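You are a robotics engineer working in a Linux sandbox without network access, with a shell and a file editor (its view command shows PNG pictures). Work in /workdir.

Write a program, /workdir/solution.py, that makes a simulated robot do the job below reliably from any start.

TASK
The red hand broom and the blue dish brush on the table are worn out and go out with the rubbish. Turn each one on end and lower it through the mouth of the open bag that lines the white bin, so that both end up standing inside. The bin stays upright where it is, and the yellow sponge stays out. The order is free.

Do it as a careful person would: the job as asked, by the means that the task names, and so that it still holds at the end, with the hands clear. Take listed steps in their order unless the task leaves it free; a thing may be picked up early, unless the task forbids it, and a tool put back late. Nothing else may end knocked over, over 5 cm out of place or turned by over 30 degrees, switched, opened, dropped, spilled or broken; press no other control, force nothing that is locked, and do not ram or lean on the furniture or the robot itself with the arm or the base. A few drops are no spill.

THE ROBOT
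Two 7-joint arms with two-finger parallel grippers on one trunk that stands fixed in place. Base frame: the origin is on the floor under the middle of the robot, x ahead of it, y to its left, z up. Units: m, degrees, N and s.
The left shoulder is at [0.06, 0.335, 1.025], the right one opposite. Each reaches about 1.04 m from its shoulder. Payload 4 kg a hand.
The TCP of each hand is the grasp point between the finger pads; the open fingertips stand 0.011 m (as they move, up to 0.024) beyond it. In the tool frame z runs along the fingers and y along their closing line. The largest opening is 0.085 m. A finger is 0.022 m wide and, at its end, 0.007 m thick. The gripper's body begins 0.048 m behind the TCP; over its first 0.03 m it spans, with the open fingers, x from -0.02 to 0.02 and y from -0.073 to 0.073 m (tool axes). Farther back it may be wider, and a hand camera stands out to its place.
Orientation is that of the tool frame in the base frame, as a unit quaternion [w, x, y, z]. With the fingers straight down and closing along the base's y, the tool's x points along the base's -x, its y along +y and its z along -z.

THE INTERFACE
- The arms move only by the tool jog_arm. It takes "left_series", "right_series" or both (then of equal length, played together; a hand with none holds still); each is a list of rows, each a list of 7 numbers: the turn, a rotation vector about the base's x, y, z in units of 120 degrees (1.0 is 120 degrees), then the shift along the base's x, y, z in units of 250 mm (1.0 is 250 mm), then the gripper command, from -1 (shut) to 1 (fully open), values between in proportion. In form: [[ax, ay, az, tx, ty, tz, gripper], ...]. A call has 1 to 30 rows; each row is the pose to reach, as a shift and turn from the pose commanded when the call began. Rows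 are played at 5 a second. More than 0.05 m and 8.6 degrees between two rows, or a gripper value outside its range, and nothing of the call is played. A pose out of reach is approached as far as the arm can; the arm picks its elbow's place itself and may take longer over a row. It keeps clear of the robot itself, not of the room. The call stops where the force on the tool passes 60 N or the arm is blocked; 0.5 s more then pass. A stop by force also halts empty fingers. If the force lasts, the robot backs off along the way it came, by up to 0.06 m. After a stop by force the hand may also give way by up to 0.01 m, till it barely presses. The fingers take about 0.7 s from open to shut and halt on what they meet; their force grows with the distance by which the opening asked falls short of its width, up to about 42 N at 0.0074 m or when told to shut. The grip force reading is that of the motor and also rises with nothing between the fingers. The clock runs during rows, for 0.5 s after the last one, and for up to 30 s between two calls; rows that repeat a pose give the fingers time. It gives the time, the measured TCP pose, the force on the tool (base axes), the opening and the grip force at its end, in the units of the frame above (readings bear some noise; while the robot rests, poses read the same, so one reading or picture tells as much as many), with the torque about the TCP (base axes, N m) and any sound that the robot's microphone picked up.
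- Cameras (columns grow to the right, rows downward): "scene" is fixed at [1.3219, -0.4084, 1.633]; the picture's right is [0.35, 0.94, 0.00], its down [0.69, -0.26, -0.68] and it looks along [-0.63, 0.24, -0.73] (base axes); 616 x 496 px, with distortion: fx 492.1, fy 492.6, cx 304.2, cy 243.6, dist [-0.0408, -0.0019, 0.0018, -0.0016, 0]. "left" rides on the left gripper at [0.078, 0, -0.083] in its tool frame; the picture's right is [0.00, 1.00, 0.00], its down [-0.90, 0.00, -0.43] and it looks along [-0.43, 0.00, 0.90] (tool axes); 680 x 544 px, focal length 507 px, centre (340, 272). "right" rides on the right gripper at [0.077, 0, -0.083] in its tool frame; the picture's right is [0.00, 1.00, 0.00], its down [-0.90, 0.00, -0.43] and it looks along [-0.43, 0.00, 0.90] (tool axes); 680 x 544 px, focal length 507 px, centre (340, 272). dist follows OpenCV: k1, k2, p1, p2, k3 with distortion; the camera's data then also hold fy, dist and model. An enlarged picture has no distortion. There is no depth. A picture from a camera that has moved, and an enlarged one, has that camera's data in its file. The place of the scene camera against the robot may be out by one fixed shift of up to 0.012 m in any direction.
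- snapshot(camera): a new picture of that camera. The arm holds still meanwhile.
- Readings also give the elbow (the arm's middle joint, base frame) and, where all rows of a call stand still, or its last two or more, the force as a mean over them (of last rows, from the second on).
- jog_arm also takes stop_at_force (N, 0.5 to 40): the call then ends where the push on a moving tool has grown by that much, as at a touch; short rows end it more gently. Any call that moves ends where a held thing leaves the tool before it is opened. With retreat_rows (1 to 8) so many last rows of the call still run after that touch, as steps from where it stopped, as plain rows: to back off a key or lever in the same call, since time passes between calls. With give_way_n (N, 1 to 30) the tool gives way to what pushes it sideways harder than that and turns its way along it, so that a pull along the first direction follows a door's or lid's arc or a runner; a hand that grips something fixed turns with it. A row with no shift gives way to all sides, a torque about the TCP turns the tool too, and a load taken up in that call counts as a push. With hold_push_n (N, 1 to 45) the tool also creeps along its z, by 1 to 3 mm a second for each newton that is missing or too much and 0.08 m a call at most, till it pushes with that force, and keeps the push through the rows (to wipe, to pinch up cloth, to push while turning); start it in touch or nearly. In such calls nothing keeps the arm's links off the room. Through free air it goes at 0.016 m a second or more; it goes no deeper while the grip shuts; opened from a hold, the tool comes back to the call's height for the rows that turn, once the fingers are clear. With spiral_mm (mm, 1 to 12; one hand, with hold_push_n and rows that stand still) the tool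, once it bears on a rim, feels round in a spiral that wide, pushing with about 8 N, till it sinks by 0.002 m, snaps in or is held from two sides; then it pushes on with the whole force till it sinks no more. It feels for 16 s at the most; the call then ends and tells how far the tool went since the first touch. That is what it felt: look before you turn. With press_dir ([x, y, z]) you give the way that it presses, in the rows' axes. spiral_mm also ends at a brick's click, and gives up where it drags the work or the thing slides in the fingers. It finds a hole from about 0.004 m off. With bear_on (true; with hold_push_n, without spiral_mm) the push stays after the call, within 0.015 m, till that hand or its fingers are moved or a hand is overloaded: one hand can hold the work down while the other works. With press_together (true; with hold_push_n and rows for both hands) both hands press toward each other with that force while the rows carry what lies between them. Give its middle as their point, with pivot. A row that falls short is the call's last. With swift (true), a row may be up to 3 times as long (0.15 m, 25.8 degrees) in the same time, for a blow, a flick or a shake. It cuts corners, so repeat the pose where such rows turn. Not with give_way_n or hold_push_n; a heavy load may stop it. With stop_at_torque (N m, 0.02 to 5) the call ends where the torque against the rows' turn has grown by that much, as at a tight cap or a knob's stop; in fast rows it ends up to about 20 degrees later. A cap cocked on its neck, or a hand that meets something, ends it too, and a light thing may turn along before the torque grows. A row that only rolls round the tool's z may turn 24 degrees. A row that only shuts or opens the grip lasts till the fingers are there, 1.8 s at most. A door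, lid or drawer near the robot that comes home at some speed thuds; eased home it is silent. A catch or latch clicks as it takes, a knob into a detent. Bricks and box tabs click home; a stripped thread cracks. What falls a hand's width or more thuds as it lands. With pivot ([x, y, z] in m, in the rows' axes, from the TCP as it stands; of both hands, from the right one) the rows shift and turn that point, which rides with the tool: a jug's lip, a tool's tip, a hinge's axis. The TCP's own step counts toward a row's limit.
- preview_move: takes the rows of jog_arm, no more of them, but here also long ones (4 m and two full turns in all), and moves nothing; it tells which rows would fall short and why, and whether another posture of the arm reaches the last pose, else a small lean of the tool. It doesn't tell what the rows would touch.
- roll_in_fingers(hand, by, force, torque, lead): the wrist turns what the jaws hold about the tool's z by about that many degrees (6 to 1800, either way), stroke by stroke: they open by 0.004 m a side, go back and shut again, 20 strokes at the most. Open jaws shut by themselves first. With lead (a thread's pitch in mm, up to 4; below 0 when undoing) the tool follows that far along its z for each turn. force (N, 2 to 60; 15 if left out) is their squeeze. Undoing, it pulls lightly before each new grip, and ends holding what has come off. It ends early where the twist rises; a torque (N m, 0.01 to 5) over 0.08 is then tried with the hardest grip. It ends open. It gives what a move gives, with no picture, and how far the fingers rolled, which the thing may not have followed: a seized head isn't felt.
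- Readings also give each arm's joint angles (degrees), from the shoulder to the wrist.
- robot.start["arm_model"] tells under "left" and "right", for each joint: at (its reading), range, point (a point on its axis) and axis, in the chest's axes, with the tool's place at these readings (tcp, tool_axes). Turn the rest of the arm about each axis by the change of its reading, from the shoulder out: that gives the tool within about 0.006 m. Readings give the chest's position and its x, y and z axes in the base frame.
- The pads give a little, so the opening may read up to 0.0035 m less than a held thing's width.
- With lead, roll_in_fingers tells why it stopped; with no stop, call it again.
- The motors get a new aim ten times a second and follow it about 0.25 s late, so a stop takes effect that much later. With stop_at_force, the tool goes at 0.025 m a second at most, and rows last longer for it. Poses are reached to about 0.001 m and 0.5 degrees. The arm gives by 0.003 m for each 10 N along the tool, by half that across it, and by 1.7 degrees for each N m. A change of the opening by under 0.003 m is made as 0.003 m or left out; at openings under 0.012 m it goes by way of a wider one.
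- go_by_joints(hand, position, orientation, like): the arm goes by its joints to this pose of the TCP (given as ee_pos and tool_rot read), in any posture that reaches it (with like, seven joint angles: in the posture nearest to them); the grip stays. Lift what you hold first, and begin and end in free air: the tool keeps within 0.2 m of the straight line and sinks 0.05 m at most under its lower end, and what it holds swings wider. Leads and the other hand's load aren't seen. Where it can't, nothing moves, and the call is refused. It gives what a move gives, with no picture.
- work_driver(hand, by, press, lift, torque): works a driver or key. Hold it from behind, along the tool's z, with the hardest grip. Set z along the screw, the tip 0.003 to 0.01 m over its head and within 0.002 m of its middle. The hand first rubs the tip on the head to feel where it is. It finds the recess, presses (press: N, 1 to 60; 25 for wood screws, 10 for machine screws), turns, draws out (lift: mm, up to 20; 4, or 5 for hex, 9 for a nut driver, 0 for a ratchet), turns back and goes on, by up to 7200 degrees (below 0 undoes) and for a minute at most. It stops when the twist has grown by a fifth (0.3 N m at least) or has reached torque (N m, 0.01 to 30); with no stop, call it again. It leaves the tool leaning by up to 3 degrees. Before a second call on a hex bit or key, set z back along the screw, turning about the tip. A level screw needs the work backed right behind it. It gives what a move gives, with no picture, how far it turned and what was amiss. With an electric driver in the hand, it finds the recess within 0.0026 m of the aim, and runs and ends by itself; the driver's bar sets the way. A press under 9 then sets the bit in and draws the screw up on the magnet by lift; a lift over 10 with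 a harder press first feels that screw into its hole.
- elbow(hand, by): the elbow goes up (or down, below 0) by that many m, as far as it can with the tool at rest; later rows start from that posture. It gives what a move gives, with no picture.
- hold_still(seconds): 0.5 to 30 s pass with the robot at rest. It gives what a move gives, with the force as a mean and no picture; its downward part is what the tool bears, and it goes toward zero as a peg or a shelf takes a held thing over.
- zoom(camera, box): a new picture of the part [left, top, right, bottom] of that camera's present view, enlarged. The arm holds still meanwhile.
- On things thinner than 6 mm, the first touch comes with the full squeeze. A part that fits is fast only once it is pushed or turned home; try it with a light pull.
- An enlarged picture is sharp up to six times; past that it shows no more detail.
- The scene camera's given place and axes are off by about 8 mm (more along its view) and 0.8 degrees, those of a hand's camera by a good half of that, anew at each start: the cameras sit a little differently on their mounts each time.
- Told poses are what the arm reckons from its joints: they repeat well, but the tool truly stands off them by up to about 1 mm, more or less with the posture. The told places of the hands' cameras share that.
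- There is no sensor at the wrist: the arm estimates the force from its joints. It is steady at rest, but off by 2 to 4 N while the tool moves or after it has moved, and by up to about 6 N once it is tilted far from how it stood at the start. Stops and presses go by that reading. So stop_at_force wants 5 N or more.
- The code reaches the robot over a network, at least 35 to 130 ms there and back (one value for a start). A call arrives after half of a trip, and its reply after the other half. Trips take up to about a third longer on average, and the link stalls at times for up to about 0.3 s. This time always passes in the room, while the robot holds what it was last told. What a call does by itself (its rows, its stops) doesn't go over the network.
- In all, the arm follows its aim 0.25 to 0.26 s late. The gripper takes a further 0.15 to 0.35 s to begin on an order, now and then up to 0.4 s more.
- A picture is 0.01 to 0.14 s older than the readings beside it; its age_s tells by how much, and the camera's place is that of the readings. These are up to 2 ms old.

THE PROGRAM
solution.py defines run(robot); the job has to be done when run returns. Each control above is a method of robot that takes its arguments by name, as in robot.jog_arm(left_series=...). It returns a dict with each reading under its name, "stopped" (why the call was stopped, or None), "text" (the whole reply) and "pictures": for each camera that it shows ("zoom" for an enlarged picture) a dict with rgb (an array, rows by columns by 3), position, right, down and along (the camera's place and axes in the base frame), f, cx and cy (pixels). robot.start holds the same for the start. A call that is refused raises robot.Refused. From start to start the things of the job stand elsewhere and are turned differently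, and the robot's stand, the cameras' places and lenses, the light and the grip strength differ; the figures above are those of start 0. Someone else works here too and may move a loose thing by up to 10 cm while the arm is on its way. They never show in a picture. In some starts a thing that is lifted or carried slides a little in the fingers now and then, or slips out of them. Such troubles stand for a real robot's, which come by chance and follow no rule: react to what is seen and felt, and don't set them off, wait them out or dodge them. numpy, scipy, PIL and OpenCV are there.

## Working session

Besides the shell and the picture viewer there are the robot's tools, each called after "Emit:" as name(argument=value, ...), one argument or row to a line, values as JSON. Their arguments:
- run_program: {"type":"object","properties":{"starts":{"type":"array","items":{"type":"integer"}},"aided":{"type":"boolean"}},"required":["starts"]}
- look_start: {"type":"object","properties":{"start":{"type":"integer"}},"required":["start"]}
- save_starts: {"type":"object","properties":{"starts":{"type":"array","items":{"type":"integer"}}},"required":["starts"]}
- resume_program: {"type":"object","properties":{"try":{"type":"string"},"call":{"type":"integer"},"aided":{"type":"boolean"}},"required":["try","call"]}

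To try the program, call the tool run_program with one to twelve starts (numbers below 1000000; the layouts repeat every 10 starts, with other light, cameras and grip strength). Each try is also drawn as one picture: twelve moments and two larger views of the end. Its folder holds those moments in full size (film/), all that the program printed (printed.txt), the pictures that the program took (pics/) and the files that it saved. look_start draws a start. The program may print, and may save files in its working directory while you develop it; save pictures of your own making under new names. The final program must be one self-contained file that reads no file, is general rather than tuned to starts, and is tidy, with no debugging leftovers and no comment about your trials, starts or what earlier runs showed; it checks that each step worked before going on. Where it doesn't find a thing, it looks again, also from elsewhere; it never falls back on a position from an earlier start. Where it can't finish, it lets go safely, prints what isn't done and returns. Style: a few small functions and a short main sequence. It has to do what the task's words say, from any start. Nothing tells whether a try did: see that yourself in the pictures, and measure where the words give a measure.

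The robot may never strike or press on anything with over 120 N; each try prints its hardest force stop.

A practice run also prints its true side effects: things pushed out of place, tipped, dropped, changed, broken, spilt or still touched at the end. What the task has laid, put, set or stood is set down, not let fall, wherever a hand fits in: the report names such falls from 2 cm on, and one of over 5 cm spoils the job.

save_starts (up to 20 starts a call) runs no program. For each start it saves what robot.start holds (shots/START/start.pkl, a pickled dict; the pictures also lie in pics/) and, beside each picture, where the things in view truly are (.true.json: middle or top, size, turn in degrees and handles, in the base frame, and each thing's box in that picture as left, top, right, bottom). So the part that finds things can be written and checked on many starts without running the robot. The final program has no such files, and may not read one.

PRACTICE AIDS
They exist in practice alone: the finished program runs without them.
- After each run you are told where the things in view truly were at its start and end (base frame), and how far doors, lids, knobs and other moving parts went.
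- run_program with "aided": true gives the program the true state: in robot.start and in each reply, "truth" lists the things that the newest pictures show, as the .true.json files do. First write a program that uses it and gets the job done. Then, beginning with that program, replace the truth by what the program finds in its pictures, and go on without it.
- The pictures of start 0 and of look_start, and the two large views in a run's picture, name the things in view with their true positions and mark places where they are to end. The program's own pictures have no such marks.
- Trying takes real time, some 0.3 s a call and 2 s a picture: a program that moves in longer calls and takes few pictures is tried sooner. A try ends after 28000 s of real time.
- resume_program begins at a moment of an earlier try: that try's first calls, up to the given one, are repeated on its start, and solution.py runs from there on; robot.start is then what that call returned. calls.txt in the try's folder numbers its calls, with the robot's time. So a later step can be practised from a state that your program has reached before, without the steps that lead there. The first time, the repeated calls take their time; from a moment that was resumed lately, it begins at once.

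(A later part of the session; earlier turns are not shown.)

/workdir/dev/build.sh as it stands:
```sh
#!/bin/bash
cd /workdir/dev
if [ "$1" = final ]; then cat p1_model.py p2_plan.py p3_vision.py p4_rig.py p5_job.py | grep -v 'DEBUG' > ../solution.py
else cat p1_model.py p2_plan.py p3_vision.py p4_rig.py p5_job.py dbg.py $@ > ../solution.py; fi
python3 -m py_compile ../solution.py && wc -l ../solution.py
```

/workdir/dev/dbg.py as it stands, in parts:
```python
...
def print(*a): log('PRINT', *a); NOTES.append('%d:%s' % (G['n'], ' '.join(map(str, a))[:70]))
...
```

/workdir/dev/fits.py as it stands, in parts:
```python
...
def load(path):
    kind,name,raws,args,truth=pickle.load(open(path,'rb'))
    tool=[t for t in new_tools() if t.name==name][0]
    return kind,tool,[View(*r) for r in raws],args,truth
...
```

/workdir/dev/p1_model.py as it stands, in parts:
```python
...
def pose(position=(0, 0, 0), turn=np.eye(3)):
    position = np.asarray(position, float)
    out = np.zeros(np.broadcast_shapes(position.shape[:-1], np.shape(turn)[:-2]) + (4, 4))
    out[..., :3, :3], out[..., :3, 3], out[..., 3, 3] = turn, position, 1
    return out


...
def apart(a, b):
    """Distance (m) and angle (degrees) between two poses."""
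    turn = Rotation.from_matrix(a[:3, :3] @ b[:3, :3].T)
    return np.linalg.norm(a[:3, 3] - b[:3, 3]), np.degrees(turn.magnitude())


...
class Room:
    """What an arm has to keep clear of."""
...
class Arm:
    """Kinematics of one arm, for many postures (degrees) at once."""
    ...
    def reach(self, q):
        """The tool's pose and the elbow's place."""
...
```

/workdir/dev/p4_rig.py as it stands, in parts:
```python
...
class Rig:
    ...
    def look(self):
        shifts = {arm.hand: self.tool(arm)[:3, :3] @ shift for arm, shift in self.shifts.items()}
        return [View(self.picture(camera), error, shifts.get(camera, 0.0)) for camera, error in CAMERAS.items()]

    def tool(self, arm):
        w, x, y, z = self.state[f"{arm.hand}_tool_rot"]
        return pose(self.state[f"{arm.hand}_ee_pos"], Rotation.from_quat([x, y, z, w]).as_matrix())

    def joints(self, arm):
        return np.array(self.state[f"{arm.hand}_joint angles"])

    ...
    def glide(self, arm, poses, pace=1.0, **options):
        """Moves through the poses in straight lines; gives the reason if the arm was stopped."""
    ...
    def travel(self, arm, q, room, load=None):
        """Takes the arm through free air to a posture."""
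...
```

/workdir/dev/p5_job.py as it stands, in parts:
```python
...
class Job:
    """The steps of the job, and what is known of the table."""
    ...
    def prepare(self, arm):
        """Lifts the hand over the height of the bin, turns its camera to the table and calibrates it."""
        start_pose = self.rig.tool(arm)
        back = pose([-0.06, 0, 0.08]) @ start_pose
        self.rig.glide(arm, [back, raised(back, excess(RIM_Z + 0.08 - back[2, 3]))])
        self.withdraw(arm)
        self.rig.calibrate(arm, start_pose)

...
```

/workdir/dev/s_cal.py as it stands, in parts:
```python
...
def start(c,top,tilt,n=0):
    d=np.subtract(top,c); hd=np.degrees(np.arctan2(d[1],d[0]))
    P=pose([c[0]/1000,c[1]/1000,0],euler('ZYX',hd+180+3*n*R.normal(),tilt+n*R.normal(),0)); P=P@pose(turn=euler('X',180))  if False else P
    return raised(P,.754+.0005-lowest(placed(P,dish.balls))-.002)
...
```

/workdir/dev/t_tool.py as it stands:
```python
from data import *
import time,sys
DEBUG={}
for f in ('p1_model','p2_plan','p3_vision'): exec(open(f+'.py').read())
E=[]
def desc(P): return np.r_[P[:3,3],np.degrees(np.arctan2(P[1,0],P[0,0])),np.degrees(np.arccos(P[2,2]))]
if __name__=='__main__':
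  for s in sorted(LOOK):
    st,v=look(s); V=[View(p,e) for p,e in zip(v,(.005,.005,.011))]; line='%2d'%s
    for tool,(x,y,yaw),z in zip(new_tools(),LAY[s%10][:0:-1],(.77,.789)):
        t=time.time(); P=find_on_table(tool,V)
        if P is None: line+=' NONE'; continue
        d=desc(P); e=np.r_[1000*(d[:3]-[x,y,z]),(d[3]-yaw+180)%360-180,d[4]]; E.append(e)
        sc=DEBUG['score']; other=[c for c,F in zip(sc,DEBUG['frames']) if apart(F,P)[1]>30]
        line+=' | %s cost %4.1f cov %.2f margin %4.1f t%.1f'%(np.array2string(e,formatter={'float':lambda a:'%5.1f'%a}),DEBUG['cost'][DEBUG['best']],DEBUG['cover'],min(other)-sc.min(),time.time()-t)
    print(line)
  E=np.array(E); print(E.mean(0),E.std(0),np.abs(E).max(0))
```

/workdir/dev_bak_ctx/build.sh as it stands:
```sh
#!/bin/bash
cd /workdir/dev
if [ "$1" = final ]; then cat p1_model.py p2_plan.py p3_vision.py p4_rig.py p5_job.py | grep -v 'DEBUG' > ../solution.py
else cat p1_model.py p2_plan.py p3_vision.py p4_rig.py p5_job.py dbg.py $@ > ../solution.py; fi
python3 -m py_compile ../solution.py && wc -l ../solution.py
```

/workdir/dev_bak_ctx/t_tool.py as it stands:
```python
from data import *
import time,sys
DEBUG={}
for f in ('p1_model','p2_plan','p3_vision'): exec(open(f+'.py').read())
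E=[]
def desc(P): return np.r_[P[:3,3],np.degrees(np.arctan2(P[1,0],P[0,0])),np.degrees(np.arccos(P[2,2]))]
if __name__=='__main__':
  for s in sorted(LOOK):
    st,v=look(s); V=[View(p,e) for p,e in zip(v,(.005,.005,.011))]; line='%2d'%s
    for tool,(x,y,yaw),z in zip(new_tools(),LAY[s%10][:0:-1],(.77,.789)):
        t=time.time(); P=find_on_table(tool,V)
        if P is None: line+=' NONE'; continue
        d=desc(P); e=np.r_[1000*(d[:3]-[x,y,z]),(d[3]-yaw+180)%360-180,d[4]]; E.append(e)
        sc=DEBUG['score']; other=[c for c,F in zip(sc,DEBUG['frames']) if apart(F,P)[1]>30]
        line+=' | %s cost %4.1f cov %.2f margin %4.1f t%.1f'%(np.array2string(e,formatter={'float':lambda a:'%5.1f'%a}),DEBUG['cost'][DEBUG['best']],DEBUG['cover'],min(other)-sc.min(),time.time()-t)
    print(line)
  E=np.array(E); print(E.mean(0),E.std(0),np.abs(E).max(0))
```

View /workdir/runs/037_start13/film.png

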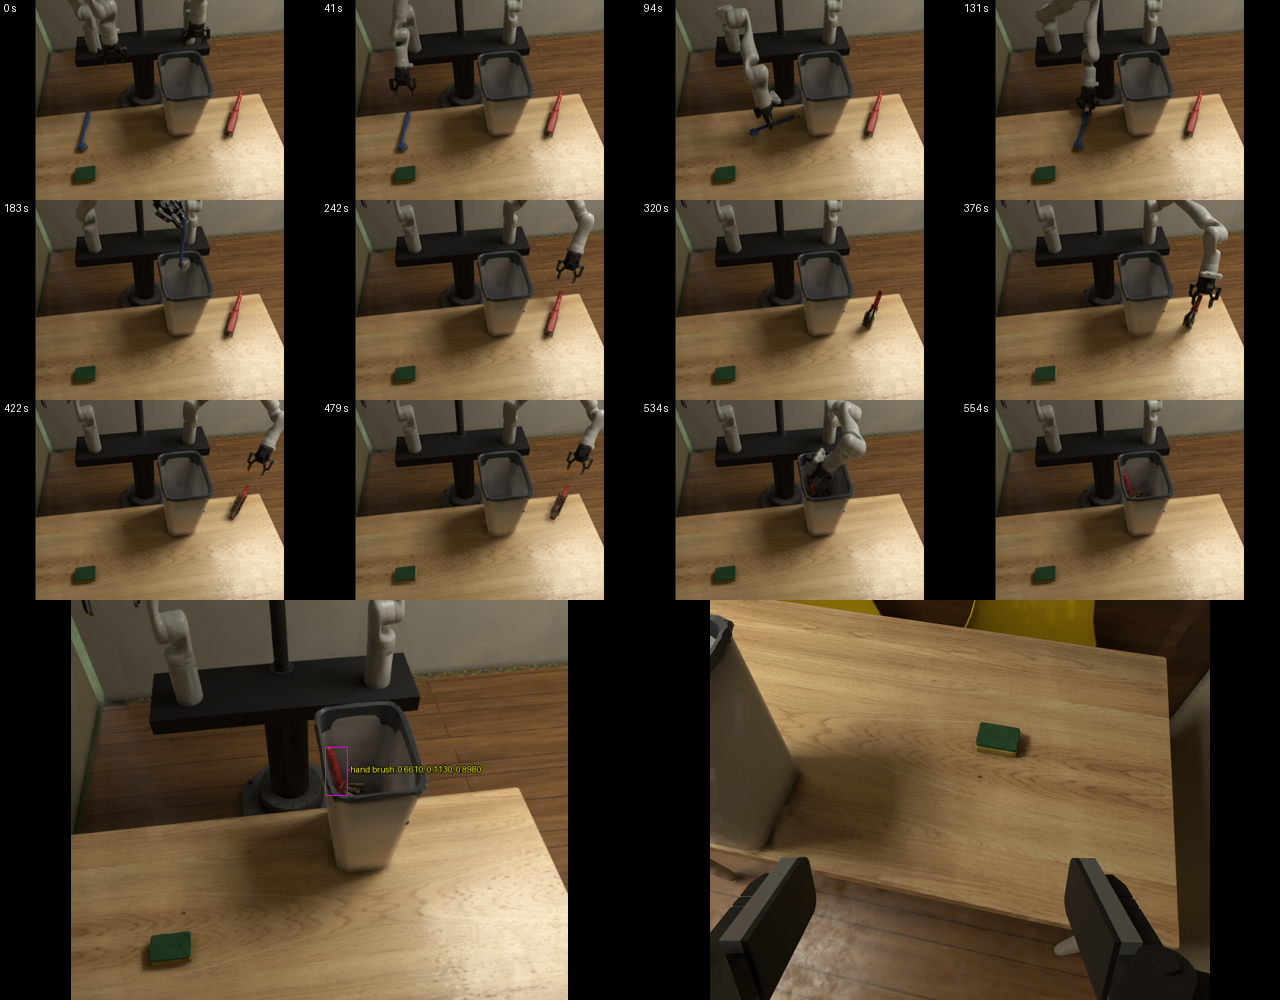

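```bash
cd /workdir/dev; python3 rels.py '0[23]*' dish | cut -c1-200; grep -l 'MOVED' ../runs/*/log.txt | wc -l;  grep -h 'MOVED' ../runs/0[23]*/log.txt | cut -c1-150 | head -20
```

```text
023_0 c[ 61 -26] top[ 72 -37] ln 14 y-144 t81 > c[ 78 -38] top[ 98 -55] ln 24 y-137 t71 > c[ 78 -38] top[ 98 -55] ln 24 z 0.877
023_1 c[ 37 -25] top[ 50 -35] ln 15 y-131 t81 > c[ 64 -43] top[ 91 -62] ln 30 y-126 t66 > c[ 64 -43] top[ 91 -62] ln 30 z 0.873
023_2 c[-51  -9] top[-60 -20] ln 12 y-127 t84 > c[-38 -25] top[-37 -27] ln  2 y-66 t97 > c[  0 -31] top[ 57 -52] ln 67 z 0.810
023_4 c[ 59 -20] top[ 75 -33] ln 18 y-107 t78 > c[ 68 -47] top[ 93 -63] ln 27 y-110 t77 > c[ 68 -47] top[ 92 -63] ln 26 z 0.873
023_5 c[-63 -17] top[-77 -30] ln 16 y-141 t80 > c[-75 -37] top[-94 -58] ln 26 y-136 t70 > c[-75 -37] top[-94 -58] ln 26 z 0.875
023_7 c[ 19 -33] top[ 32 -41] ln 14 y-124 t82 > c[ 57 -25] top[ 87 -36] ln 29 y-99 t75 > c[ 57 -25] top[ 87 -36] ln 29 z 0.872
028_1 c[ 23 -39] top[ 31 -35] ln  8 y-60 t104 > c[ 4 -2] top[59 29] ln 72 y-59 t162 > c[ 5 -2] top[59 29] ln 71 z 0.796
028_2 c[-57 -33] top[-67 -28] ln 10 y151 t106 > c[-7 -9] top[-59  27] ln 76 y146 t97 > c[-7 -9] top[-59  27] ln 76 z 0.802
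029_0 c[ 60 -24] top[ 71 -34] ln 13 y-146 t83 > c[ 47 -37] top[ 43 -34] ln  4 y116 t95 > c[  2 -50] top[-55 -65] ln 64 z 0.820
029_1 c[ 20 -28] top[ 35 -37] ln 16 y-119 t80 > c[ 55 -30] top[ 87 -40] ln 31 y-102 t67 > c[ 55 -30] top[ 87 -40] ln 31 z 0.872
029_13 c[-23  33] top[-32  42] ln 11 y-30 t104 > c[-61  43] top[-90  60] ln 31 y-25 t123 > c[-61  43] top[-90  60] ln 31 z 0.858
029_7 c[-17 -37] top[ -1 -46] ln 16 y-117 t80 > c[ 33 -49] top[ 75 -62] ln 42 y-105 t55 > c[ 33 -49] top[ 75 -62] ln 42 z 0.862
029_8 c[57 17] top[68 28] ln 14 y-126 t82 > c[88 54] top[103  67] ln 17 y-121 t107 > c[88 54] top[103  67] ln 17 z 0.868
037_0 c[ 53 -20] top[ 71 -36] ln 21 y-139 t74 > c[ 69 -32] top[ 94 -52] ln 30 y-136 t66 > c[ 69 -32] top[ 94 -52] ln 30 z 0.873
037_1 c[ -7 -28] top[ 13 -38] ln 20 y-112 t76 > c[  2 -33] top[ 60 -52] ln 68 y-109 t28 > c[  2 -33] top[ 60 -52] ln 68 z 0.824
037_13 c[51  3] top[65 17] ln 18 y-133 t78 > c[66 32] top[90 57] ln 33 y-129 t68 > c[65 32] top[90 57] ln 33 z 0.870
037_17 c[  7 -22] top[ 25 -32] ln 19 y-120 t77 > c[ 0 -4] top[ 56 -36] ln 80 y-121 t16 > c[ 0 -4] top[ 56 -36] ln 80 z 0.801
037_2 c[-9 -7] top[-25 -18] ln 18 y-153 t78 > c[-46 -32] top[-80 -56] ln 40 y-152 t56 > c[-39 -38] top[-78 -59] ln 43 z 0.862
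037_7 c[-33 -36] top[-14 -46] ln 19 y-113 t77 > c[  0 -39] top[ 57 -54] ln 65 y-107 t31 > c[  0 -39] top[ 57 -55] ln 65 z 0.827
037_8 c[60  4] top[70 15] ln 13 y-113 t102 > c[77 31] top[97 55] ln 28 y-115 t113 > c[77 31] top[97 55] ln 28 z 0.861
037_9 c[69 19] top[75 26] ln  9 y-116 t102 > c[85 43] top[100  63] ln 22 y-122 t113 > c[84 43] top[99 63] ln 22 z 0.865
8
[229 334.5] PRINT !! MOVED rubbish bin [0.825, 0.0, 0.93] [0.833, -0.001, 0.93] 89.0 0
[ 87 143.2] PRINT !! MOVED sponge [0.975, -0.35, 0.766] [0.98, -0.349, 0.766] 91.0 0
[ 83 126.3] PRINT !! MOVED rubbish bin [0.812, 0.079, 0.93] [0.813, 0.086, 0.93] -5.0 0
[107 165.5] PRINT !! MOVED sponge [0.925, -0.3, 0.766] [0.927, -0.299, 0.766] 90.0 0
[126 198.9] PRINT !! MOVED sponge [0.927, -0.299, 0.765] [0.93, -0.294, 0.765] 89.0 0
[275 423.0] PRINT !! MOVED rubbish bin [0.775, 0.0, 0.93] [0.774, -0.003, 0.93] 91.0 0
[1000 1706.5] PRINT !! MOVED sponge [0.925, -0.35, 0.766] [0.928, -0.31, 0.766] 80.0 0
[648 1030.2] PRINT !! MOVED sponge [0.975, -0.35, 0.766] [0.989, -0.348, 0.766] 99.0 0
[500 844.4] PRINT !! MOVED sponge [0.975, -0.25, 0.766] [0.978, -0.248, 0.766] 86.0 0
```

```bash
cd /workdir/dev; python3 rels.py '0[23]*' hand | cut -c1-200; cat t_ins.py; cat sim2.py | head -120
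```

```text
023_1 c[-62 -35] top[-55 -28] ln  6 y123 t80 > c[-57 -34] top[-48 -27] ln  7 y129 t82 > c[-57 -34] top[-48 -27] ln  7 z 0.894
023_13 c[ 54 -33] top[ 53 -30] ln  2 y144 t76 > c[-31  26] top[-85  57] ln 45 y-31 t118 > c[-31  26] top[-85  57] ln 45 z 0.890
023_2 c[-27  36] top[-24  31] ln  4 y150 t77 > c[-15  33] top[-7 24] ln  7 y146 t82 > c[-13  36] top[-3 28] ln  8 z 0.894
023_4 c[-62 -31] top[-55 -26] ln  5 y152 t79 > c[-55 -26] top[-46 -19] ln  8 y152 t82 > c[-55 -26] top[-46 -19] ln  8 z 0.894
023_5 c[-24  29] top[-57  45] ln 25 y169 t98 > c[-27  45] top[-64  67] ln 29 y149 t103 > c[-27  45] top[-64  67] ln 29 z 0.898
023_6 c[-63 -30] top[-57 -26] ln  5 y129 t79 > c[-57 -25] top[-48 -18] ln  7 y128 t82 > c[-57 -25] top[-48 -18] ln  7 z 0.894
023_7 c[-58 -27] top[-51 -26] ln  5 y154 t78 > c[-56 -16] top[-46 -10] ln  8 y142 t81 > c[-58 -13] top[-50  -4] ln  8 z 0.894
023_8 c[ 57 -30] top[ 49 -25] ln  6 y142 t80 > c[ 55 -27] top[ 46 -19] ln  8 y145 t82 > c[ 55 -27] top[ 46 -19] ln  8 z 0.894
028_1 c[-62 -12] top[-42 -16] ln 14 y-177 t82 > c[-62 -21] top[-43 -30] ln 14 y-179 t79 > c[  7 -34] top[ 71 -56] ln 49 z 0.848
028_13 c[ 48 -19] top[ 76 -45] ln 25 y135 t99 > c[ 62 -31] top[ 97 -61] ln 31 y139 t105 > c[ 62 -31] top[ 97 -61] ln 31 z 0.897
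028_4 c[-49 -12] top[-77 -40] ln 27 y163 t101 > c[-62 -24] top[-95 -58] ln 33 y162 t107 > c[-62 -24] top[-95 -58] ln 33 z 0.896
028_5 c[-51  18] top[-77  43] ln 24 y127 t98 > c[-65  29] top[-96  61] ln 31 y128 t105 > c[-65  29] top[-96  61] ln 31 z 0.897
029_1 c[-67 -32] top[-57 -27] ln  7 y141 t81 > c[-69 -28] top[-60 -20] ln  8 y130 t82 > c[-69 -28] top[-60 -20] ln  8 z 0.894
029_13 c[ 56 -26] top[ 78 -46] ln 19 y124 t93 > c[ 42 -11] top[ 55 -21] ln 11 y-42 t85 > c[51  7] top[54 -4] ln  7 z 0.894
029_7 c[-63 -16] top[-74 -42] ln 19 y-149 t92 > c[-63  -7] top[-74 -28] ln 16 y-124 t89 > c[-73   0] top[-90 -17] ln 16 z 0.896
029_9 c[ 56 -30] top[ 52 -29] ln  3 y138 t77 > c[-30  28] top[-83  59] ln 44 y-35 t118 > c[-30  28] top[-83  59] ln 44 z 0.890
037_0 c[-53 -16] top[-77 -44] ln 25 y137 t99 > c[-66 -29] top[-93 -65] ln 31 y137 t106 > c[-66 -29] top[-93 -65] ln 31 z 0.897
037_1 c[-34   4] top[-23   1] ln  7 y148 t79 > c[-34  11] top[-22   9] ln  8 y139 t81 > c[-36  22] top[-25  27] ln  8 z 0.894
037_13 c[-49 -21] top[-68 -49] ln 23 y53 t97 > c[-54 -31] top[-77 -64] ln 28 y55 t101 > c[-54 -31] top[-77 -64] ln 28 z 0.898
037_17 c[-67 -33] top[-57 -25] ln  8 y127 t82 > c[-66 -32] top[-57 -24] ln  7 y127 t82 > c[-66 -32] top[-57 -24] ln  7 z 0.894
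037_2 c[-60  33] top[-54  32] ln  4 y119 t77 > c[-55  22] top[-46  16] ln  7 y126 t82 > c[-57  20] top[-48  11] ln  8 z 0.894
037_7 c[7 1] top[-19 -25] ln 25 y140 t99 > c[-33 -14] top[-83 -53] ln 46 y128 t120 > c[-33 -14] top[-83 -53] ln 46 z 0.888
037_8 c[  5 -28] top[  2 -24] ln  3 y153 t77 > c[ -6 -24] top[-15 -17] ln  8 y148 t82 > c[ -6 -24] top[-15 -17] ln  8 z 0.894
037_9 c[ 38 -33] top[ 32 -28] ln  5 y142 t79 > c[-39  23] top[-86  58] ln 42 y-41 t116 > c[-39  23] top[-86  58] ln 42 z 0.891
from t_tool import *
def rest_pose(tool,P,corner):
    ends=placed(P,[(tool.balls[:,0].max(),0,.01),(tool.balls[:,0].min(),0,.01)]); f=ends[0]; L=np.linalg.norm(ends[1]-f); d=corner-f[:2]
    R=Rotation.align_vectors([np.r_[d,np.sqrt(L*L-d@d)]],[ends[1]-f])[0].as_matrix(); return pose(f,R)@pose(-f)@P
def show(a,tool,held,B,cont,label):
    t=time.time(); path,drop,cost=plan_insertion(a,tool,held,B,cont); F,body=a.body(path,RELEASE); load=placed(F@held,tool.balls); P=F[-1]@held; c=DEBUG['corner']
    R=rest_pose(tool,P,c); loc=lambda p:(1000*(p[:2]-B[:2,3])@B[:2,:2]).round(); foot=placed(P,(tool.balls[:,0].max(),0,.01))[0]
    off=np.degrees(np.angle(complex(*-P[:2,0])/complex(*(c-foot[:2])))); hd=np.degrees(np.angle(complex(*F[-1][:2,2])/complex(*(c-foot[:2]))))
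    print('%s %-5s %-5s drop %2.0f cost %.3f gaps %2.0f %2.0f cont %3.0f corner %s foot %s lean %2.0f side %3.0f fwd %3.0f off %3.0f hand %4.0f final %2.0f step %2.0f'%(label,tool.name[:4],a.hand,1000*drop,cost,1000*gap_to_bin(body,B,'wall').min(),1000*gap_to_bin(load,B,'wall').min(),1000*gap_between(np.concatenate([body,load],-2),cont).min(),np.sign(loc(c)),loc(foot),np.degrees(np.arccos(-P[2,0])),np.degrees(np.arcsin(P[2,1])),np.degrees(np.arcsin(P[2,2])),off,hd,np.degrees(np.arccos(-R[2,0])),np.abs(np.diff(path,axis=0)).max()))
    return placed(R,tool.balls)
if __name__=='__main__':
  for i in (0,1,2,3,4,5,6,8,9):
    st,v=look(i); arms=[Arm(h,st) for h in HANDS]; tools=new_tools(); x,y,yaw=LAY[i][0]; B=pose([x,y,0],euler('Z',yaw)); H=[]
    for tool,(x,y,yaw),z in zip(tools,LAY[i][:0:-1],(.77,.789)):
        tool.pose=pose([x,y,z],euler('Z',yaw)); H.append(np.linalg.inv(end_grasps(tool)[0])@tool.pose)
    show(arms[0],tools[0],H[0],B,np.zeros((0,4)),'L%d'%i)
    cont=show(arms[1],tools[0],H[0],B,np.zeros((0,4)),'L%d'%i)
    for a in arms: show(a,tools[1],H[1],B,cont,'  ')
from sim import *
def world2(name,B=None,extra='',mu=.6,solref='0.012 0.55'):
    m,d=world(name,B,mu=mu,solref=solref,extra=extra,binmu=.25); return m,d
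def slip(md,P,hand,R,v=np.zeros(3),T=2.):
    """P tool pose, hand pose. Either falls at once or swings about the closing line first."""
    m,d=md; mujoco.mj_resetData(m,d); b=m.nbody-1; mass=m.body_mass[b]
    d.qpos[:3]=P[:3,3]; d.qpos[3:]=np.roll(Rotation.from_matrix(P[:3,:3]).as_quat(),1); d.qvel[:3]=v
    tau=R.uniform(.05,.3) if R.random()<.35 else 0
    pts=[hand[:3,3]+s*.03*hand[:3,1] for s in(1,-1)]; loc=[P[:3,:3].T@(p-P[:3,3]) for p in pts]; prev=None
    for k in range(int(tau/.002)):
        mujoco.mj_forward(m,d); Rm=d.xmat[b].reshape(3,3); F=np.zeros(6); cur=[d.xpos[b]+Rm@l for l in loc]
        for i,(p,c) in enumerate(zip(pts,cur)):
            vel=(c-prev[i])/.002 if prev else v; f=mass*(3000*(p+v*k*.002-c)-12*(vel-v)); F[:3]+=f; F[3:]+=np.cross(c-d.xipos[b],f)
        prev=cur; d.xfrc_applied[b]=F; mujoco.mj_step(m,d)
    d.xfrc_applied[:]=0; mujoco.mj_forward(m,d)
    g=-UP+hand[2,1]*hand[:3,1]; g/=np.linalg.norm(g); j=mass*(R.uniform(0,.25)*g+.04*R.standard_normal(3))/.002
    d.xfrc_applied[b]=np.r_[j,np.cross(hand[:3,3]-d.xipos[b],j)]; mujoco.mj_step(m,d); d.xfrc_applied[:]=0
    mujoco.mj_step(m,d,int(T/.002)); return pose(d.qpos[:3].copy(),Rotation.from_quat(np.roll(d.qpos[3:],-1)).as_matrix())
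def held_of(tool):
    tool.pose=tool.rest(0); return np.linalg.inv(end_grasps(tool)[0])@tool.pose
if __name__=='__main__':
  R=np.random.default_rng(0)
  for tool,name in zip(new_tools(),('dish','broom')):
    md=world2(name); H=held_of(tool)
    for down in (0,25,45,65,80,90):
      s=''
      for h in (.03,.1,.2,.36):
        D=[]
        for _ in range(70):
            P=pose(turn=euler('YX',down,R.uniform(-25,25))); P=raised(P,TABLE_Z+h-lowest(placed(P,tool.balls))); D.append(slip(md,P,P@np.linalg.inv(H),R)[:2,3]*100)
        D=np.array(D); s+=' | back %3.0f+-%2.0f (%2.0f) side %2.0f (%2.0f)'%(-D[:,0].mean(),D[:,0].std(),np.percentile(-D[:,0],95),D[:,1].std(),np.percentile(abs(D[:,1]),95))
      print(name[:4],'%2d'%down,s)
```

```bash
cd /workdir/runs; for r in 023_start1 023_start7 029_start1 029_start7 037_start1 037_start7 037_start17 037_start2; do echo == $r; grep -m1 '\] bin ' $r/log.txt | cut -c1-100; n=$(grep -n -m1 'release at' $r/log.txt | cut -d: -f1); head -$((n+1)) $r/log.txt | grep -E ' hand alpha|insertion|release' | tail -4 | cut -c1-250; done; cd ../dev; python3 - <<'E'
import pickle,numpy as np
for s in (1,7,17,11,0):
    try:
        st=pickle.load(open(f'/workdir/shots/{s}/start.pkl','rb')); print(s,st['chest position'],np.round(st['arm_model']['left']['point'][1],3))
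    except Exception as e: print(e)
print(st['arm_model']['left']['range'])
E
grep -n "LAY" data.py t_tool.py base.py | head -3
```

```text
== 023_start1
[ 15  27.0] bin 3 [ 0.822 -0.002 89.693] clarity 19 
[ 44  72.7] 7 hand alpha -48 tcp [-90.   0.   2.] -> alpha -48 tcp [-95.   0.   3.] w [(0.0245, 26.8)] [ 0.793 -0.01   1.265] yaw   32 tilt 103 lean 14 cost 18 cov 0.91 marg 26.1 | err [-4 -2 12] true yaw 29 tilt 102
[ 44  72.7] insertion right drop 0.001 cost 0.048 gaps 0.009 0.022 cont 0.945 q [ 21  67  17  20 -42  62  43] corner [0.898 0.107] foot [0.834 0.018] z 0.975
[ 51  93.4] release at [0.853 0.043 0.987] F [0.2, -2.9, 0.8] {'dish': ([0.847, 0.035, 0.88], -131.0, 81, [[0.857, 0.048, 0.943]])}
[ 54  95.3] released {'dish': ([0.865, 0.062, 0.873], -126.0, 66, [[0.884, 0.089, 0.93]])}
== 023_start7
[ 13  23.9] bin 3 [ 0.828  0.    90.476] clarity 19 err [3. 0.] 0.5
[ 63  90.1] 10 hand alpha -47 tcp [-94.  -0.   4.] -> alpha -47 tcp [-98.  -0.   7.] w [(0.0243, 25.9)] [ 0.794 -0.012  1.265] yaw   29 tilt 103 lean 13 cost 15 cov 0.59 marg 92.7 | err [-2  3  9] true yaw 27 tilt 101
[ 63  90.1] insertion right drop 0.001 cost 0.053 gaps 0.009 0.015 cont 0.945 q [ 23  68  46  20 -71  67  49] corner [0.902 0.111] foot [0.848 0.003] z 0.978
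[ 70 110.9] release at [0.861 0.028 0.986] F [-1.2, -1.0, 2.8] {'dish': ([0.858, 0.019, 0.88], -124.0, 82, [[0.866, 0.032, 0.943]])}
[ 73 112.5] released {'dish': ([0.85, 0.057, 0.872], -99.0, 75, [[0.86, 0.087, 0.93]])}
== 029_start1
[ 15  28.6] bin 3 [ 0.822 -0.002 89.769] clarity 19 
[ 31  50.2] insertion right drop 0.001 cost 0.053 gaps 0.012 0.019 cont 0.945 q [ 24  68  45  20 -67  67  45] corner [0.897 0.108] foot [ 0.836 -0.006] z 0.977
[ 37  67.4] 6 hand alpha -48 tcp [-97.   0.   5.] -> alpha -46 tcp [-98.   0.   6.] w [(0.0245, 26.7)] [ 0.793 -0.011  1.269] yaw   34 tilt 104 lean 15 cost 17 cov 0.85 marg 8.9 | err [-1  1  7] true yaw 32 tilt 103
[ 44  87.9] release at [0.854 0.029 0.984] F [0.6, -2.5, -0.2] {'dish': ([0.85, 0.018, 0.879], -119.0, 80, [[0.859, 0.033, 0.942]])}
[ 47  89.7] released {'dish': ([0.852, 0.053, 0.872], -102.0, 67, [[0.862, 0.085, 0.928]])}
== 029_start7
[ 13  22.8] bin 3 [ 0.829  0.    89.929] clarity 19 err [4. 0.] -0.1
[ 79 124.5] 14 hand alpha -48 tcp [-97.   3.   6.] -> alpha -46 tcp [-97.   0.   7.] w [(0.025, 26.2)] [ 0.801 -0.008  1.27 ] yaw   35 tilt 104 lean 15 cost 16 cov 0.50 marg 5.4 | err [0 3 6] true yaw 35 tilt 103
[ 79 124.5] insertion right drop 0.003 cost 0.064 gaps 0.011 0.015 cont 0.945 q [ 16  66  -3  20 -16  61  38] corner [0.904 0.11 ] foot [ 0.848 -0.035] z 0.979
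[ 86 146.8] release at [ 0.865 -0.003  0.982] F [-0.2, 0.4, 1.1] {'dish': ([0.862, -0.017, 0.879], -117.0, 80, [[0.871, -0.001, 0.942]])}
[ 89 148.6] released {'dish': ([0.874, 0.033, 0.862], -105.0, 55, [[0.887, 0.075, 0.91]])}
== 037_start1
[ 15  29.5] bin 3 [ 0.822 -0.002 89.414] clarity 19 
[ 37  70.5] 6 hand alpha -47 tcp [-97.   0.   5.] -> alpha -46 tcp [-98.  -0.   5.] w [(0.0245, 26.2)] [ 0.794 -0.011  1.268] yaw   35 tilt 104 lean 14 cost 17 cov 0.88 marg 9.6 | err [0 2 6] true yaw 32 tilt 102
[ 37  70.5] insertion right drop 0.001 cost 0.061 gaps 0.012 0.018 cont 0.945 q [ 26  67  51  20 -64  69  40] corner [0.898 0.107] foot [ 0.837 -0.037] z 0.977 tilt 79
[ 44  93.4] release at [0.856 0.012 0.98 ] F [0.3, -2.0, 1.2] {'dish': ([0.85, -0.009, 0.878], -112.0, 76, [[0.86, 0.011, 0.939]])}
[ 47  95.2] released {'dish': ([0.855, 0.0, 0.824], -109.0, 28, [[0.875, 0.057, 0.848]])}
== 037_start7
[ 13  23.3] bin 3 [ 0.829  0.    90.341] clarity 18 err [4. 0.] 0.3
[ 63 108.2] 11 hand alpha -50 tcp [-97.  -0.   5.] -> alpha -46 tcp [-96.  -0.   6.] w [(0.0243, 25.6)] [ 0.804 -0.001  1.272] yaw   37 tilt 106 lean 16 cost 11 cov 0.55 marg 6.9 | err [-1  2  8] true yaw 37 tilt 104
[ 63 108.2] insertion right drop 0.003 cost 0.071 gaps 0.011 0.014 cont 0.945 q [ 19  65  13  20 -28  63  37] corner [0.903 0.111] foot [ 0.849 -0.059] z 0.977 tilt 80
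[ 70 129.6] release at [ 0.866 -0.013  0.98 ] F [-1.1, -0.7, -0.4] {'dish': ([0.861, -0.033, 0.878], -113.0, 77, [[0.871, -0.014, 0.94]])}
[ 73 131.3] released {'dish': ([0.864, 0.0, 0.827], -107.0, 31, [[0.879, 0.057, 0.854]])}
== 037_start17
[ 15  27.4] bin 3 [ 0.823 -0.002 88.579] clarity 20 err [-2. -2.] -1.4
[ 83 149.2] 14 hand alpha -50 tcp [-96.  -0.   2.] -> alpha -50 tcp [-98.  -0.   4.] w [(0.0239, 32.1)] [ 0.795 -0.011  1.269] yaw   32 tilt 101 lean 12 cost 29 cov 0.81 marg 8.6 | err [-5 -1 14] true yaw 27 tilt 101
[ 83 149.2] insertion right drop 0.001 cost 0.058 gaps 0.012 0.024 cont 0.945 q [ 25  68  48  20 -68  68  45] corner [0.901 0.107] foot [ 0.832 -0.024] z 0.975 tilt 78
[ 90 170.4] release at [0.855 0.024 0.988] F [-0.3, -2.7, -2.6] {'dish': ([0.847, 0.006, 0.879], -120.0, 77, [[0.858, 0.024, 0.941]])}
[ 93 172.4] released {'dish': ([0.829, 0.0, 0.801], -121.0, 16, [[0.862, 0.055, 0.812]])}
== 037_start2
[ 15  27.2] bin 3 [  0.807   0.075 174.539] clarity 20 err [-5. -4.] -0.5
[ 66 114.0] 11 hand alpha -51 tcp [-95.   0.   4.] -> alpha -48 tcp [-95.   0.   6.] w [(0.0243, 32.6)] [0.796 0.066 1.27 ] yaw   28 tilt 103 lean 13 cost 14 cov 0.99 marg 10.2 | err [-1  1  8] true yaw 28 tilt 102
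[ 66 114.0] insertion right drop -0.000 cost 0.057 gaps 0.020 0.030 cont 0.945 q [ 34  66  30  20 -29  60   3] corner [0.923 0.139] foot [0.79  0.071] z 0.973 tilt 78
[ 73 136.1] release at [0.835 0.094 0.982] F [1.8, 0.7, 1.1] {'dish': ([0.822, 0.085, 0.879], -153.0, 78, [[0.839, 0.095, 0.941]])}
[ 76 137.9] released {'dish': ([0.861, 0.106, 0.865], -152.0, 56, [[0.897, 0.127, 0.914]])}
1 [0.0, 0.0001, 1.0249] [0.057 0.334 0.   ]
7 [-0.0001, -0.0002, 1.0248] [0.057 0.334 0.   ]
17 [-0.0001, 0.0001, 1.0247] [0.059 0.335 0.   ]
11 [0.0001, 0.0, 1.0249] [0.059 0.335 0.   ]
0 [-0.0002, 0.0, 1.0249] [0.06  0.335 0.   ]
[[-175.0, 175.0], [-126.0, 126.0], [-175.0, 175.0], [2.0, 145.0], [-175.0, 175.0], [-117.0, 117.0], [-175.0, 175.0]]
data.py:3:LAY={0:((.75,-.261,88),(.679,.07,58),(.70,-.542,-34)),1:((.825,0,90),(.715,.399,18),(.772,-.419,-2)),2:((.812,.079,-5),(.67,.431,-107),(.75,-.147,178)),3:((.715,.143,180),(.741,.443,-30),(.731,-.364,-5)),4:((.655,-.001,115),(.686,.455,116),(.702,-.308,-14)),5:((.732,-.069,173),(.757,.546,-88),(.67,-.459,100)),6:((.775,0,90),(.669,.596,-116),(.735,-.418,-38)),7:((.825,0,90),(.886,.31,-93),(.801,-.3,-87)),8:((.793,.034,3),(.726,.385,-30),(.752,-.209,-164)),9:((.663,-.079,176),(.77,.186,116),(.634,-.408,31))}
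t_tool.py:10:    for tool,(x,y,yaw),z in zip(new_tools(),LAY[s%10][:0:-1],(.77,.789)):
```

```bash
cd /workdir/dev; cat t_tool.py | head -30; cat base.py | head -30; export OMP_NUM_THREADS=1 OPENBLAS_NUM_THREADS=1; python3 - <<'E'
from t_tool import *
st,v=look(1); a=Arm('right',st)
for q4 in (2,5,10,15,20,25,30,40):
    q=np.array([20,60,20,q4,-40,60,40.]); T,_=a.reach(q); print(q4, round(np.linalg.norm(T[:3,3]-.31*T[:3,2]-a.points[1]),4))
E
grep -h -i "short\|reach" ../runs/0[23]*/log.txt | cut -c1-200 | head -20
```

```text
from data import *
import time,sys
DEBUG={}
for f in ('p1_model','p2_plan','p3_vision'): exec(open(f+'.py').read())
E=[]
def desc(P): return np.r_[P[:3,3],np.degrees(np.arctan2(P[1,0],P[0,0])),np.degrees(np.arccos(P[2,2]))]
if __name__=='__main__':
  for s in sorted(LOOK):
    st,v=look(s); V=[View(p,e) for p,e in zip(v,(.005,.005,.011))]; line='%2d'%s
    for tool,(x,y,yaw),z in zip(new_tools(),LAY[s%10][:0:-1],(.77,.789)):
        t=time.time(); P=find_on_table(tool,V)
        if P is None: line+=' NONE'; continue
        d=desc(P); e=np.r_[1000*(d[:3]-[x,y,z]),(d[3]-yaw+180)%360-180,d[4]]; E.append(e)
        sc=DEBUG['score']; other=[c for c,F in zip(sc,DEBUG['frames']) if apart(F,P)[1]>30]
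        line+=' | %s cost %4.1f cov %.2f margin %4.1f t%.1f'%(np.array2string(e,formatter={'float':lambda a:'%5.1f'%a}),DEBUG['cost'][DEBUG['best']],DEBUG['cover'],min(other)-sc.min(),time.time()-t)
    print(line)
  E=np.array(E); print(E.mean(0),E.std(0),np.abs(E).max(0))
import numpy as np, cv2, pickle
from scipy.spatial.transform import Rotation as Rot, Slerp
np.set_printoptions(precision=4, suppress=True, linewidth=160)
def unit(v): v=np.asarray(v,float); return v/np.linalg.norm(v)
def q2R(q): return Rot.from_quat([q[1],q[2],q[3],q[0]]).as_matrix()
def R2q(R): x,y,z,w=Rot.from_matrix(R).as_quat(); return [float(w),float(x),float(y),float(z)]
def frame(z,x):
    z=unit(z); x=unit(np.asarray(x,float)-np.dot(x,z)*z); return np.column_stack([x,np.cross(z,x),z])
class Bot:
    def __init__(s,robot): s.r=robot; s.st=dict(robot.start); s.grip={'left':1.,'right':1.}; s.pics=[]
    def upd(s,rep):
        s.st.update({k:v for k,v in rep.items()}); return rep
    def pose(s,h): return np.array(s.st[h+'_ee_pos']),q2R(s.st[h+'_tool_rot'])
    def rows(s,h,way,step=0.04,ang=8.0):
        p0,R0=s.pose(h); out=[]; p,R=p0,R0
        for p1,R1 in way:
            p1=np.array(p1,float); rv=Rot.from_matrix(R1@R.T).as_rotvec()
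            n=max(1,int(np.ceil(max(np.linalg.norm(p1-p)/step,np.degrees(np.linalg.norm(rv))/ang))))
            for i in range(1,n+1): out.append((p+(p1-p)*i/n,Rot.from_rotvec(rv*i/n).as_matrix()@R))
            p,R=p1,R1
        return out
    def enc(s,h,poses):
        p0,R0=s.pose(h)
        return [[*map(float,np.degrees(Rot.from_matrix(R@R0.T).as_rotvec())/120),*map(float,(p-p0)/0.25),float(s.grip[h])] for p,R in poses]
    def move(s,h,way,step=0.04,ang=8.0,**kw):
        poses=s.rows(h,way,step,ang)
        for i in range(0,len(poses),18):
            rep=s.upd(s.r.jog_arm(**{h+'_series':s.enc(h,poses[i:i+18])},**kw))
            if rep['stopped']: print('stopped',rep['stopped']); break
        p,R=s.pose(h); print(h,'at',p,'err',np.linalg.norm(p-way[-1][0]).round(4),np.degrees(Rot.from_matrix(R@way[-1][1].T).magnitude()).round(1),s.st[h+'_joint angles'],'F',s.st[h+'_wrist_force'],'T',s.st[h+'_torque'],'w',s.st[h+'_grip_width'])
2 0.7386
5 0.7381
10 0.7363
15 0.7331
20 0.7285
25 0.7226
30 0.7153
40 0.6968
[174 319.7] PRINT the left arm stopped: fell short by 0.014 m and 18 degrees
[282 511.5] PRINT the left arm stopped: fell short by 0.010 m and 26 degrees
[179 273.1] PRINT the right arm stopped: fell short by 0.027 m and 6 degrees
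```

```bash
cd /workdir/dev; cat > x_reach.py <<'E'


def run(robot):
    G['aided']=False
    job = Job(robot); rig = job.rig; arm = rig.arms[1]
    job.prepare(arm)
    q = np.array([23, 50, 30, 30, -50, 67, 45.])
    rig.travel(arm, q, Room(pose([2, 0, 0]), np.zeros((0, 4))))
    for q4 in (25, 20, 17, 14, 11, 8, 5):
        q[3] = q4; q[1] = 50 + (30 - q4) / 2; q[5] = 67 + (30 - q4) / 2
        T = arm.reach(q)[0]
        r = rig.glide(arm, [T], 0.5)
        _print(q4, r, rig.joints(arm), (1000 * (rig.tool(arm) - T)[:3, 3]).round(1), round(apart(rig.tool(arm), T)[1], 1), (1000 * (rig.tool(arm) - arm.reach(rig.joints(arm))[0])[:3, 3]).round(1), rig.state['text'][:100].replace('\n', ' '))
E
./build.sh x_reach.py
```

```text
1166 ../solution.py
```

Emit:
run_program(
  starts=[1],
  aided=true,
)

```text
start 1: the program ran to its end; ended at 28 s after 16 calls; force stops 0; side effects: bin is still touched; picture: runs/038_start1/film.png
truly, at the start (base frame, m): hand brush middle [0.715, 0.399, 0.789], turned 18.0 degrees; dish brush middle [0.772, -0.419, 0.77], turned -2.0 degrees
truly, at the end (base frame, m): hand brush middle [0.715, 0.399, 0.789], turned 18.0 degrees; rubbish bin top [0.82, -0.002, 0.755], turned 88.0 degrees; dish brush middle [0.772, -0.419, 0.77], turned -2.0 degrees; rubbish bin middle [0.819, -0.002, 0.931], turned 88.0 degrees
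25 None [ 22.   52.4  25.8  24.5 -46.3  69.1  44.2] [-0.4 -0.5  0.3] 0.2 [-0.4 -0.3 -0.4] time_s: 23.2 left_ee_pos: [0.405, 0.654, 0.9726] left_tool_rot: [0.0, 0.0, 1.0, 0.001] left_wrist_fo
20 None [ 22.1  55.3  25.5  18.9 -45.7  71.8  44.3] [ 0.8 -0.  -0.2] 0.3 [-0.1 -0.5  0.7] time_s: 24.1 left_ee_pos: [0.4051, 0.6539, 0.9726] left_tool_rot: [0.0, 0.0, 1.0, 0.001] left_wrist_
17 None [ 22.7  56.1  25.3  17.6 -45.4  72.5  44.5] [-0.6  0.6 -0.3] 0.2 [ 0.3 -1.3  0.1] time_s: 24.8 left_ee_pos: [0.4051, 0.6538, 0.9726] left_tool_rot: [0.0, 0.0, 1.0, 0.001] left_wrist_
14 None [ 22.5  57.7  24.9  14.6 -45.4  74.1  45.3] [ 0.3 -0.9  0. ] 0.4 [ 0.4 -1.4  0.7] time_s: 25.6 left_ee_pos: [0.4051, 0.6538, 0.9726] left_tool_rot: [0.0, 0.0, 1.0, 0.001] left_wrist_
11 None [ 22.1  60.4  25.1   8.3 -45.1  77.3  43.2] [ 0.8 -0.1  0.3] 0.3 [ 0.6 -0.6 -0.3] time_s: 26.3 left_ee_pos: [0.4052, 0.6538, 0.9726] left_tool_rot: [0.0, 0.0, 1.0, 0.001] left_wrist_
8 None [ 22.6  61.1  25.7   7.5 -45.9  78.1  44.4] [-1.   0.3  0.9] 0.2 [-0.1  0.3  0.7] time_s: 27.2 left_ee_pos: [0.4051, 0.6539, 0.9726] left_tool_rot: [0.0, 0.0, 1.0, 0.001] left_wrist_
5 None [ 23.1  61.3  25.5   7.1 -45.8  78.6  46. ] [-1.9 -1.4  4.8] 0.4 [-0.4 -0.3 -0.4] time_s: 28.0 left_ee_pos: [0.405, 0.6538, 0.9727] left_tool_rot: [0.0, 0.0, 1.0, 0.001] left_wrist_f
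```

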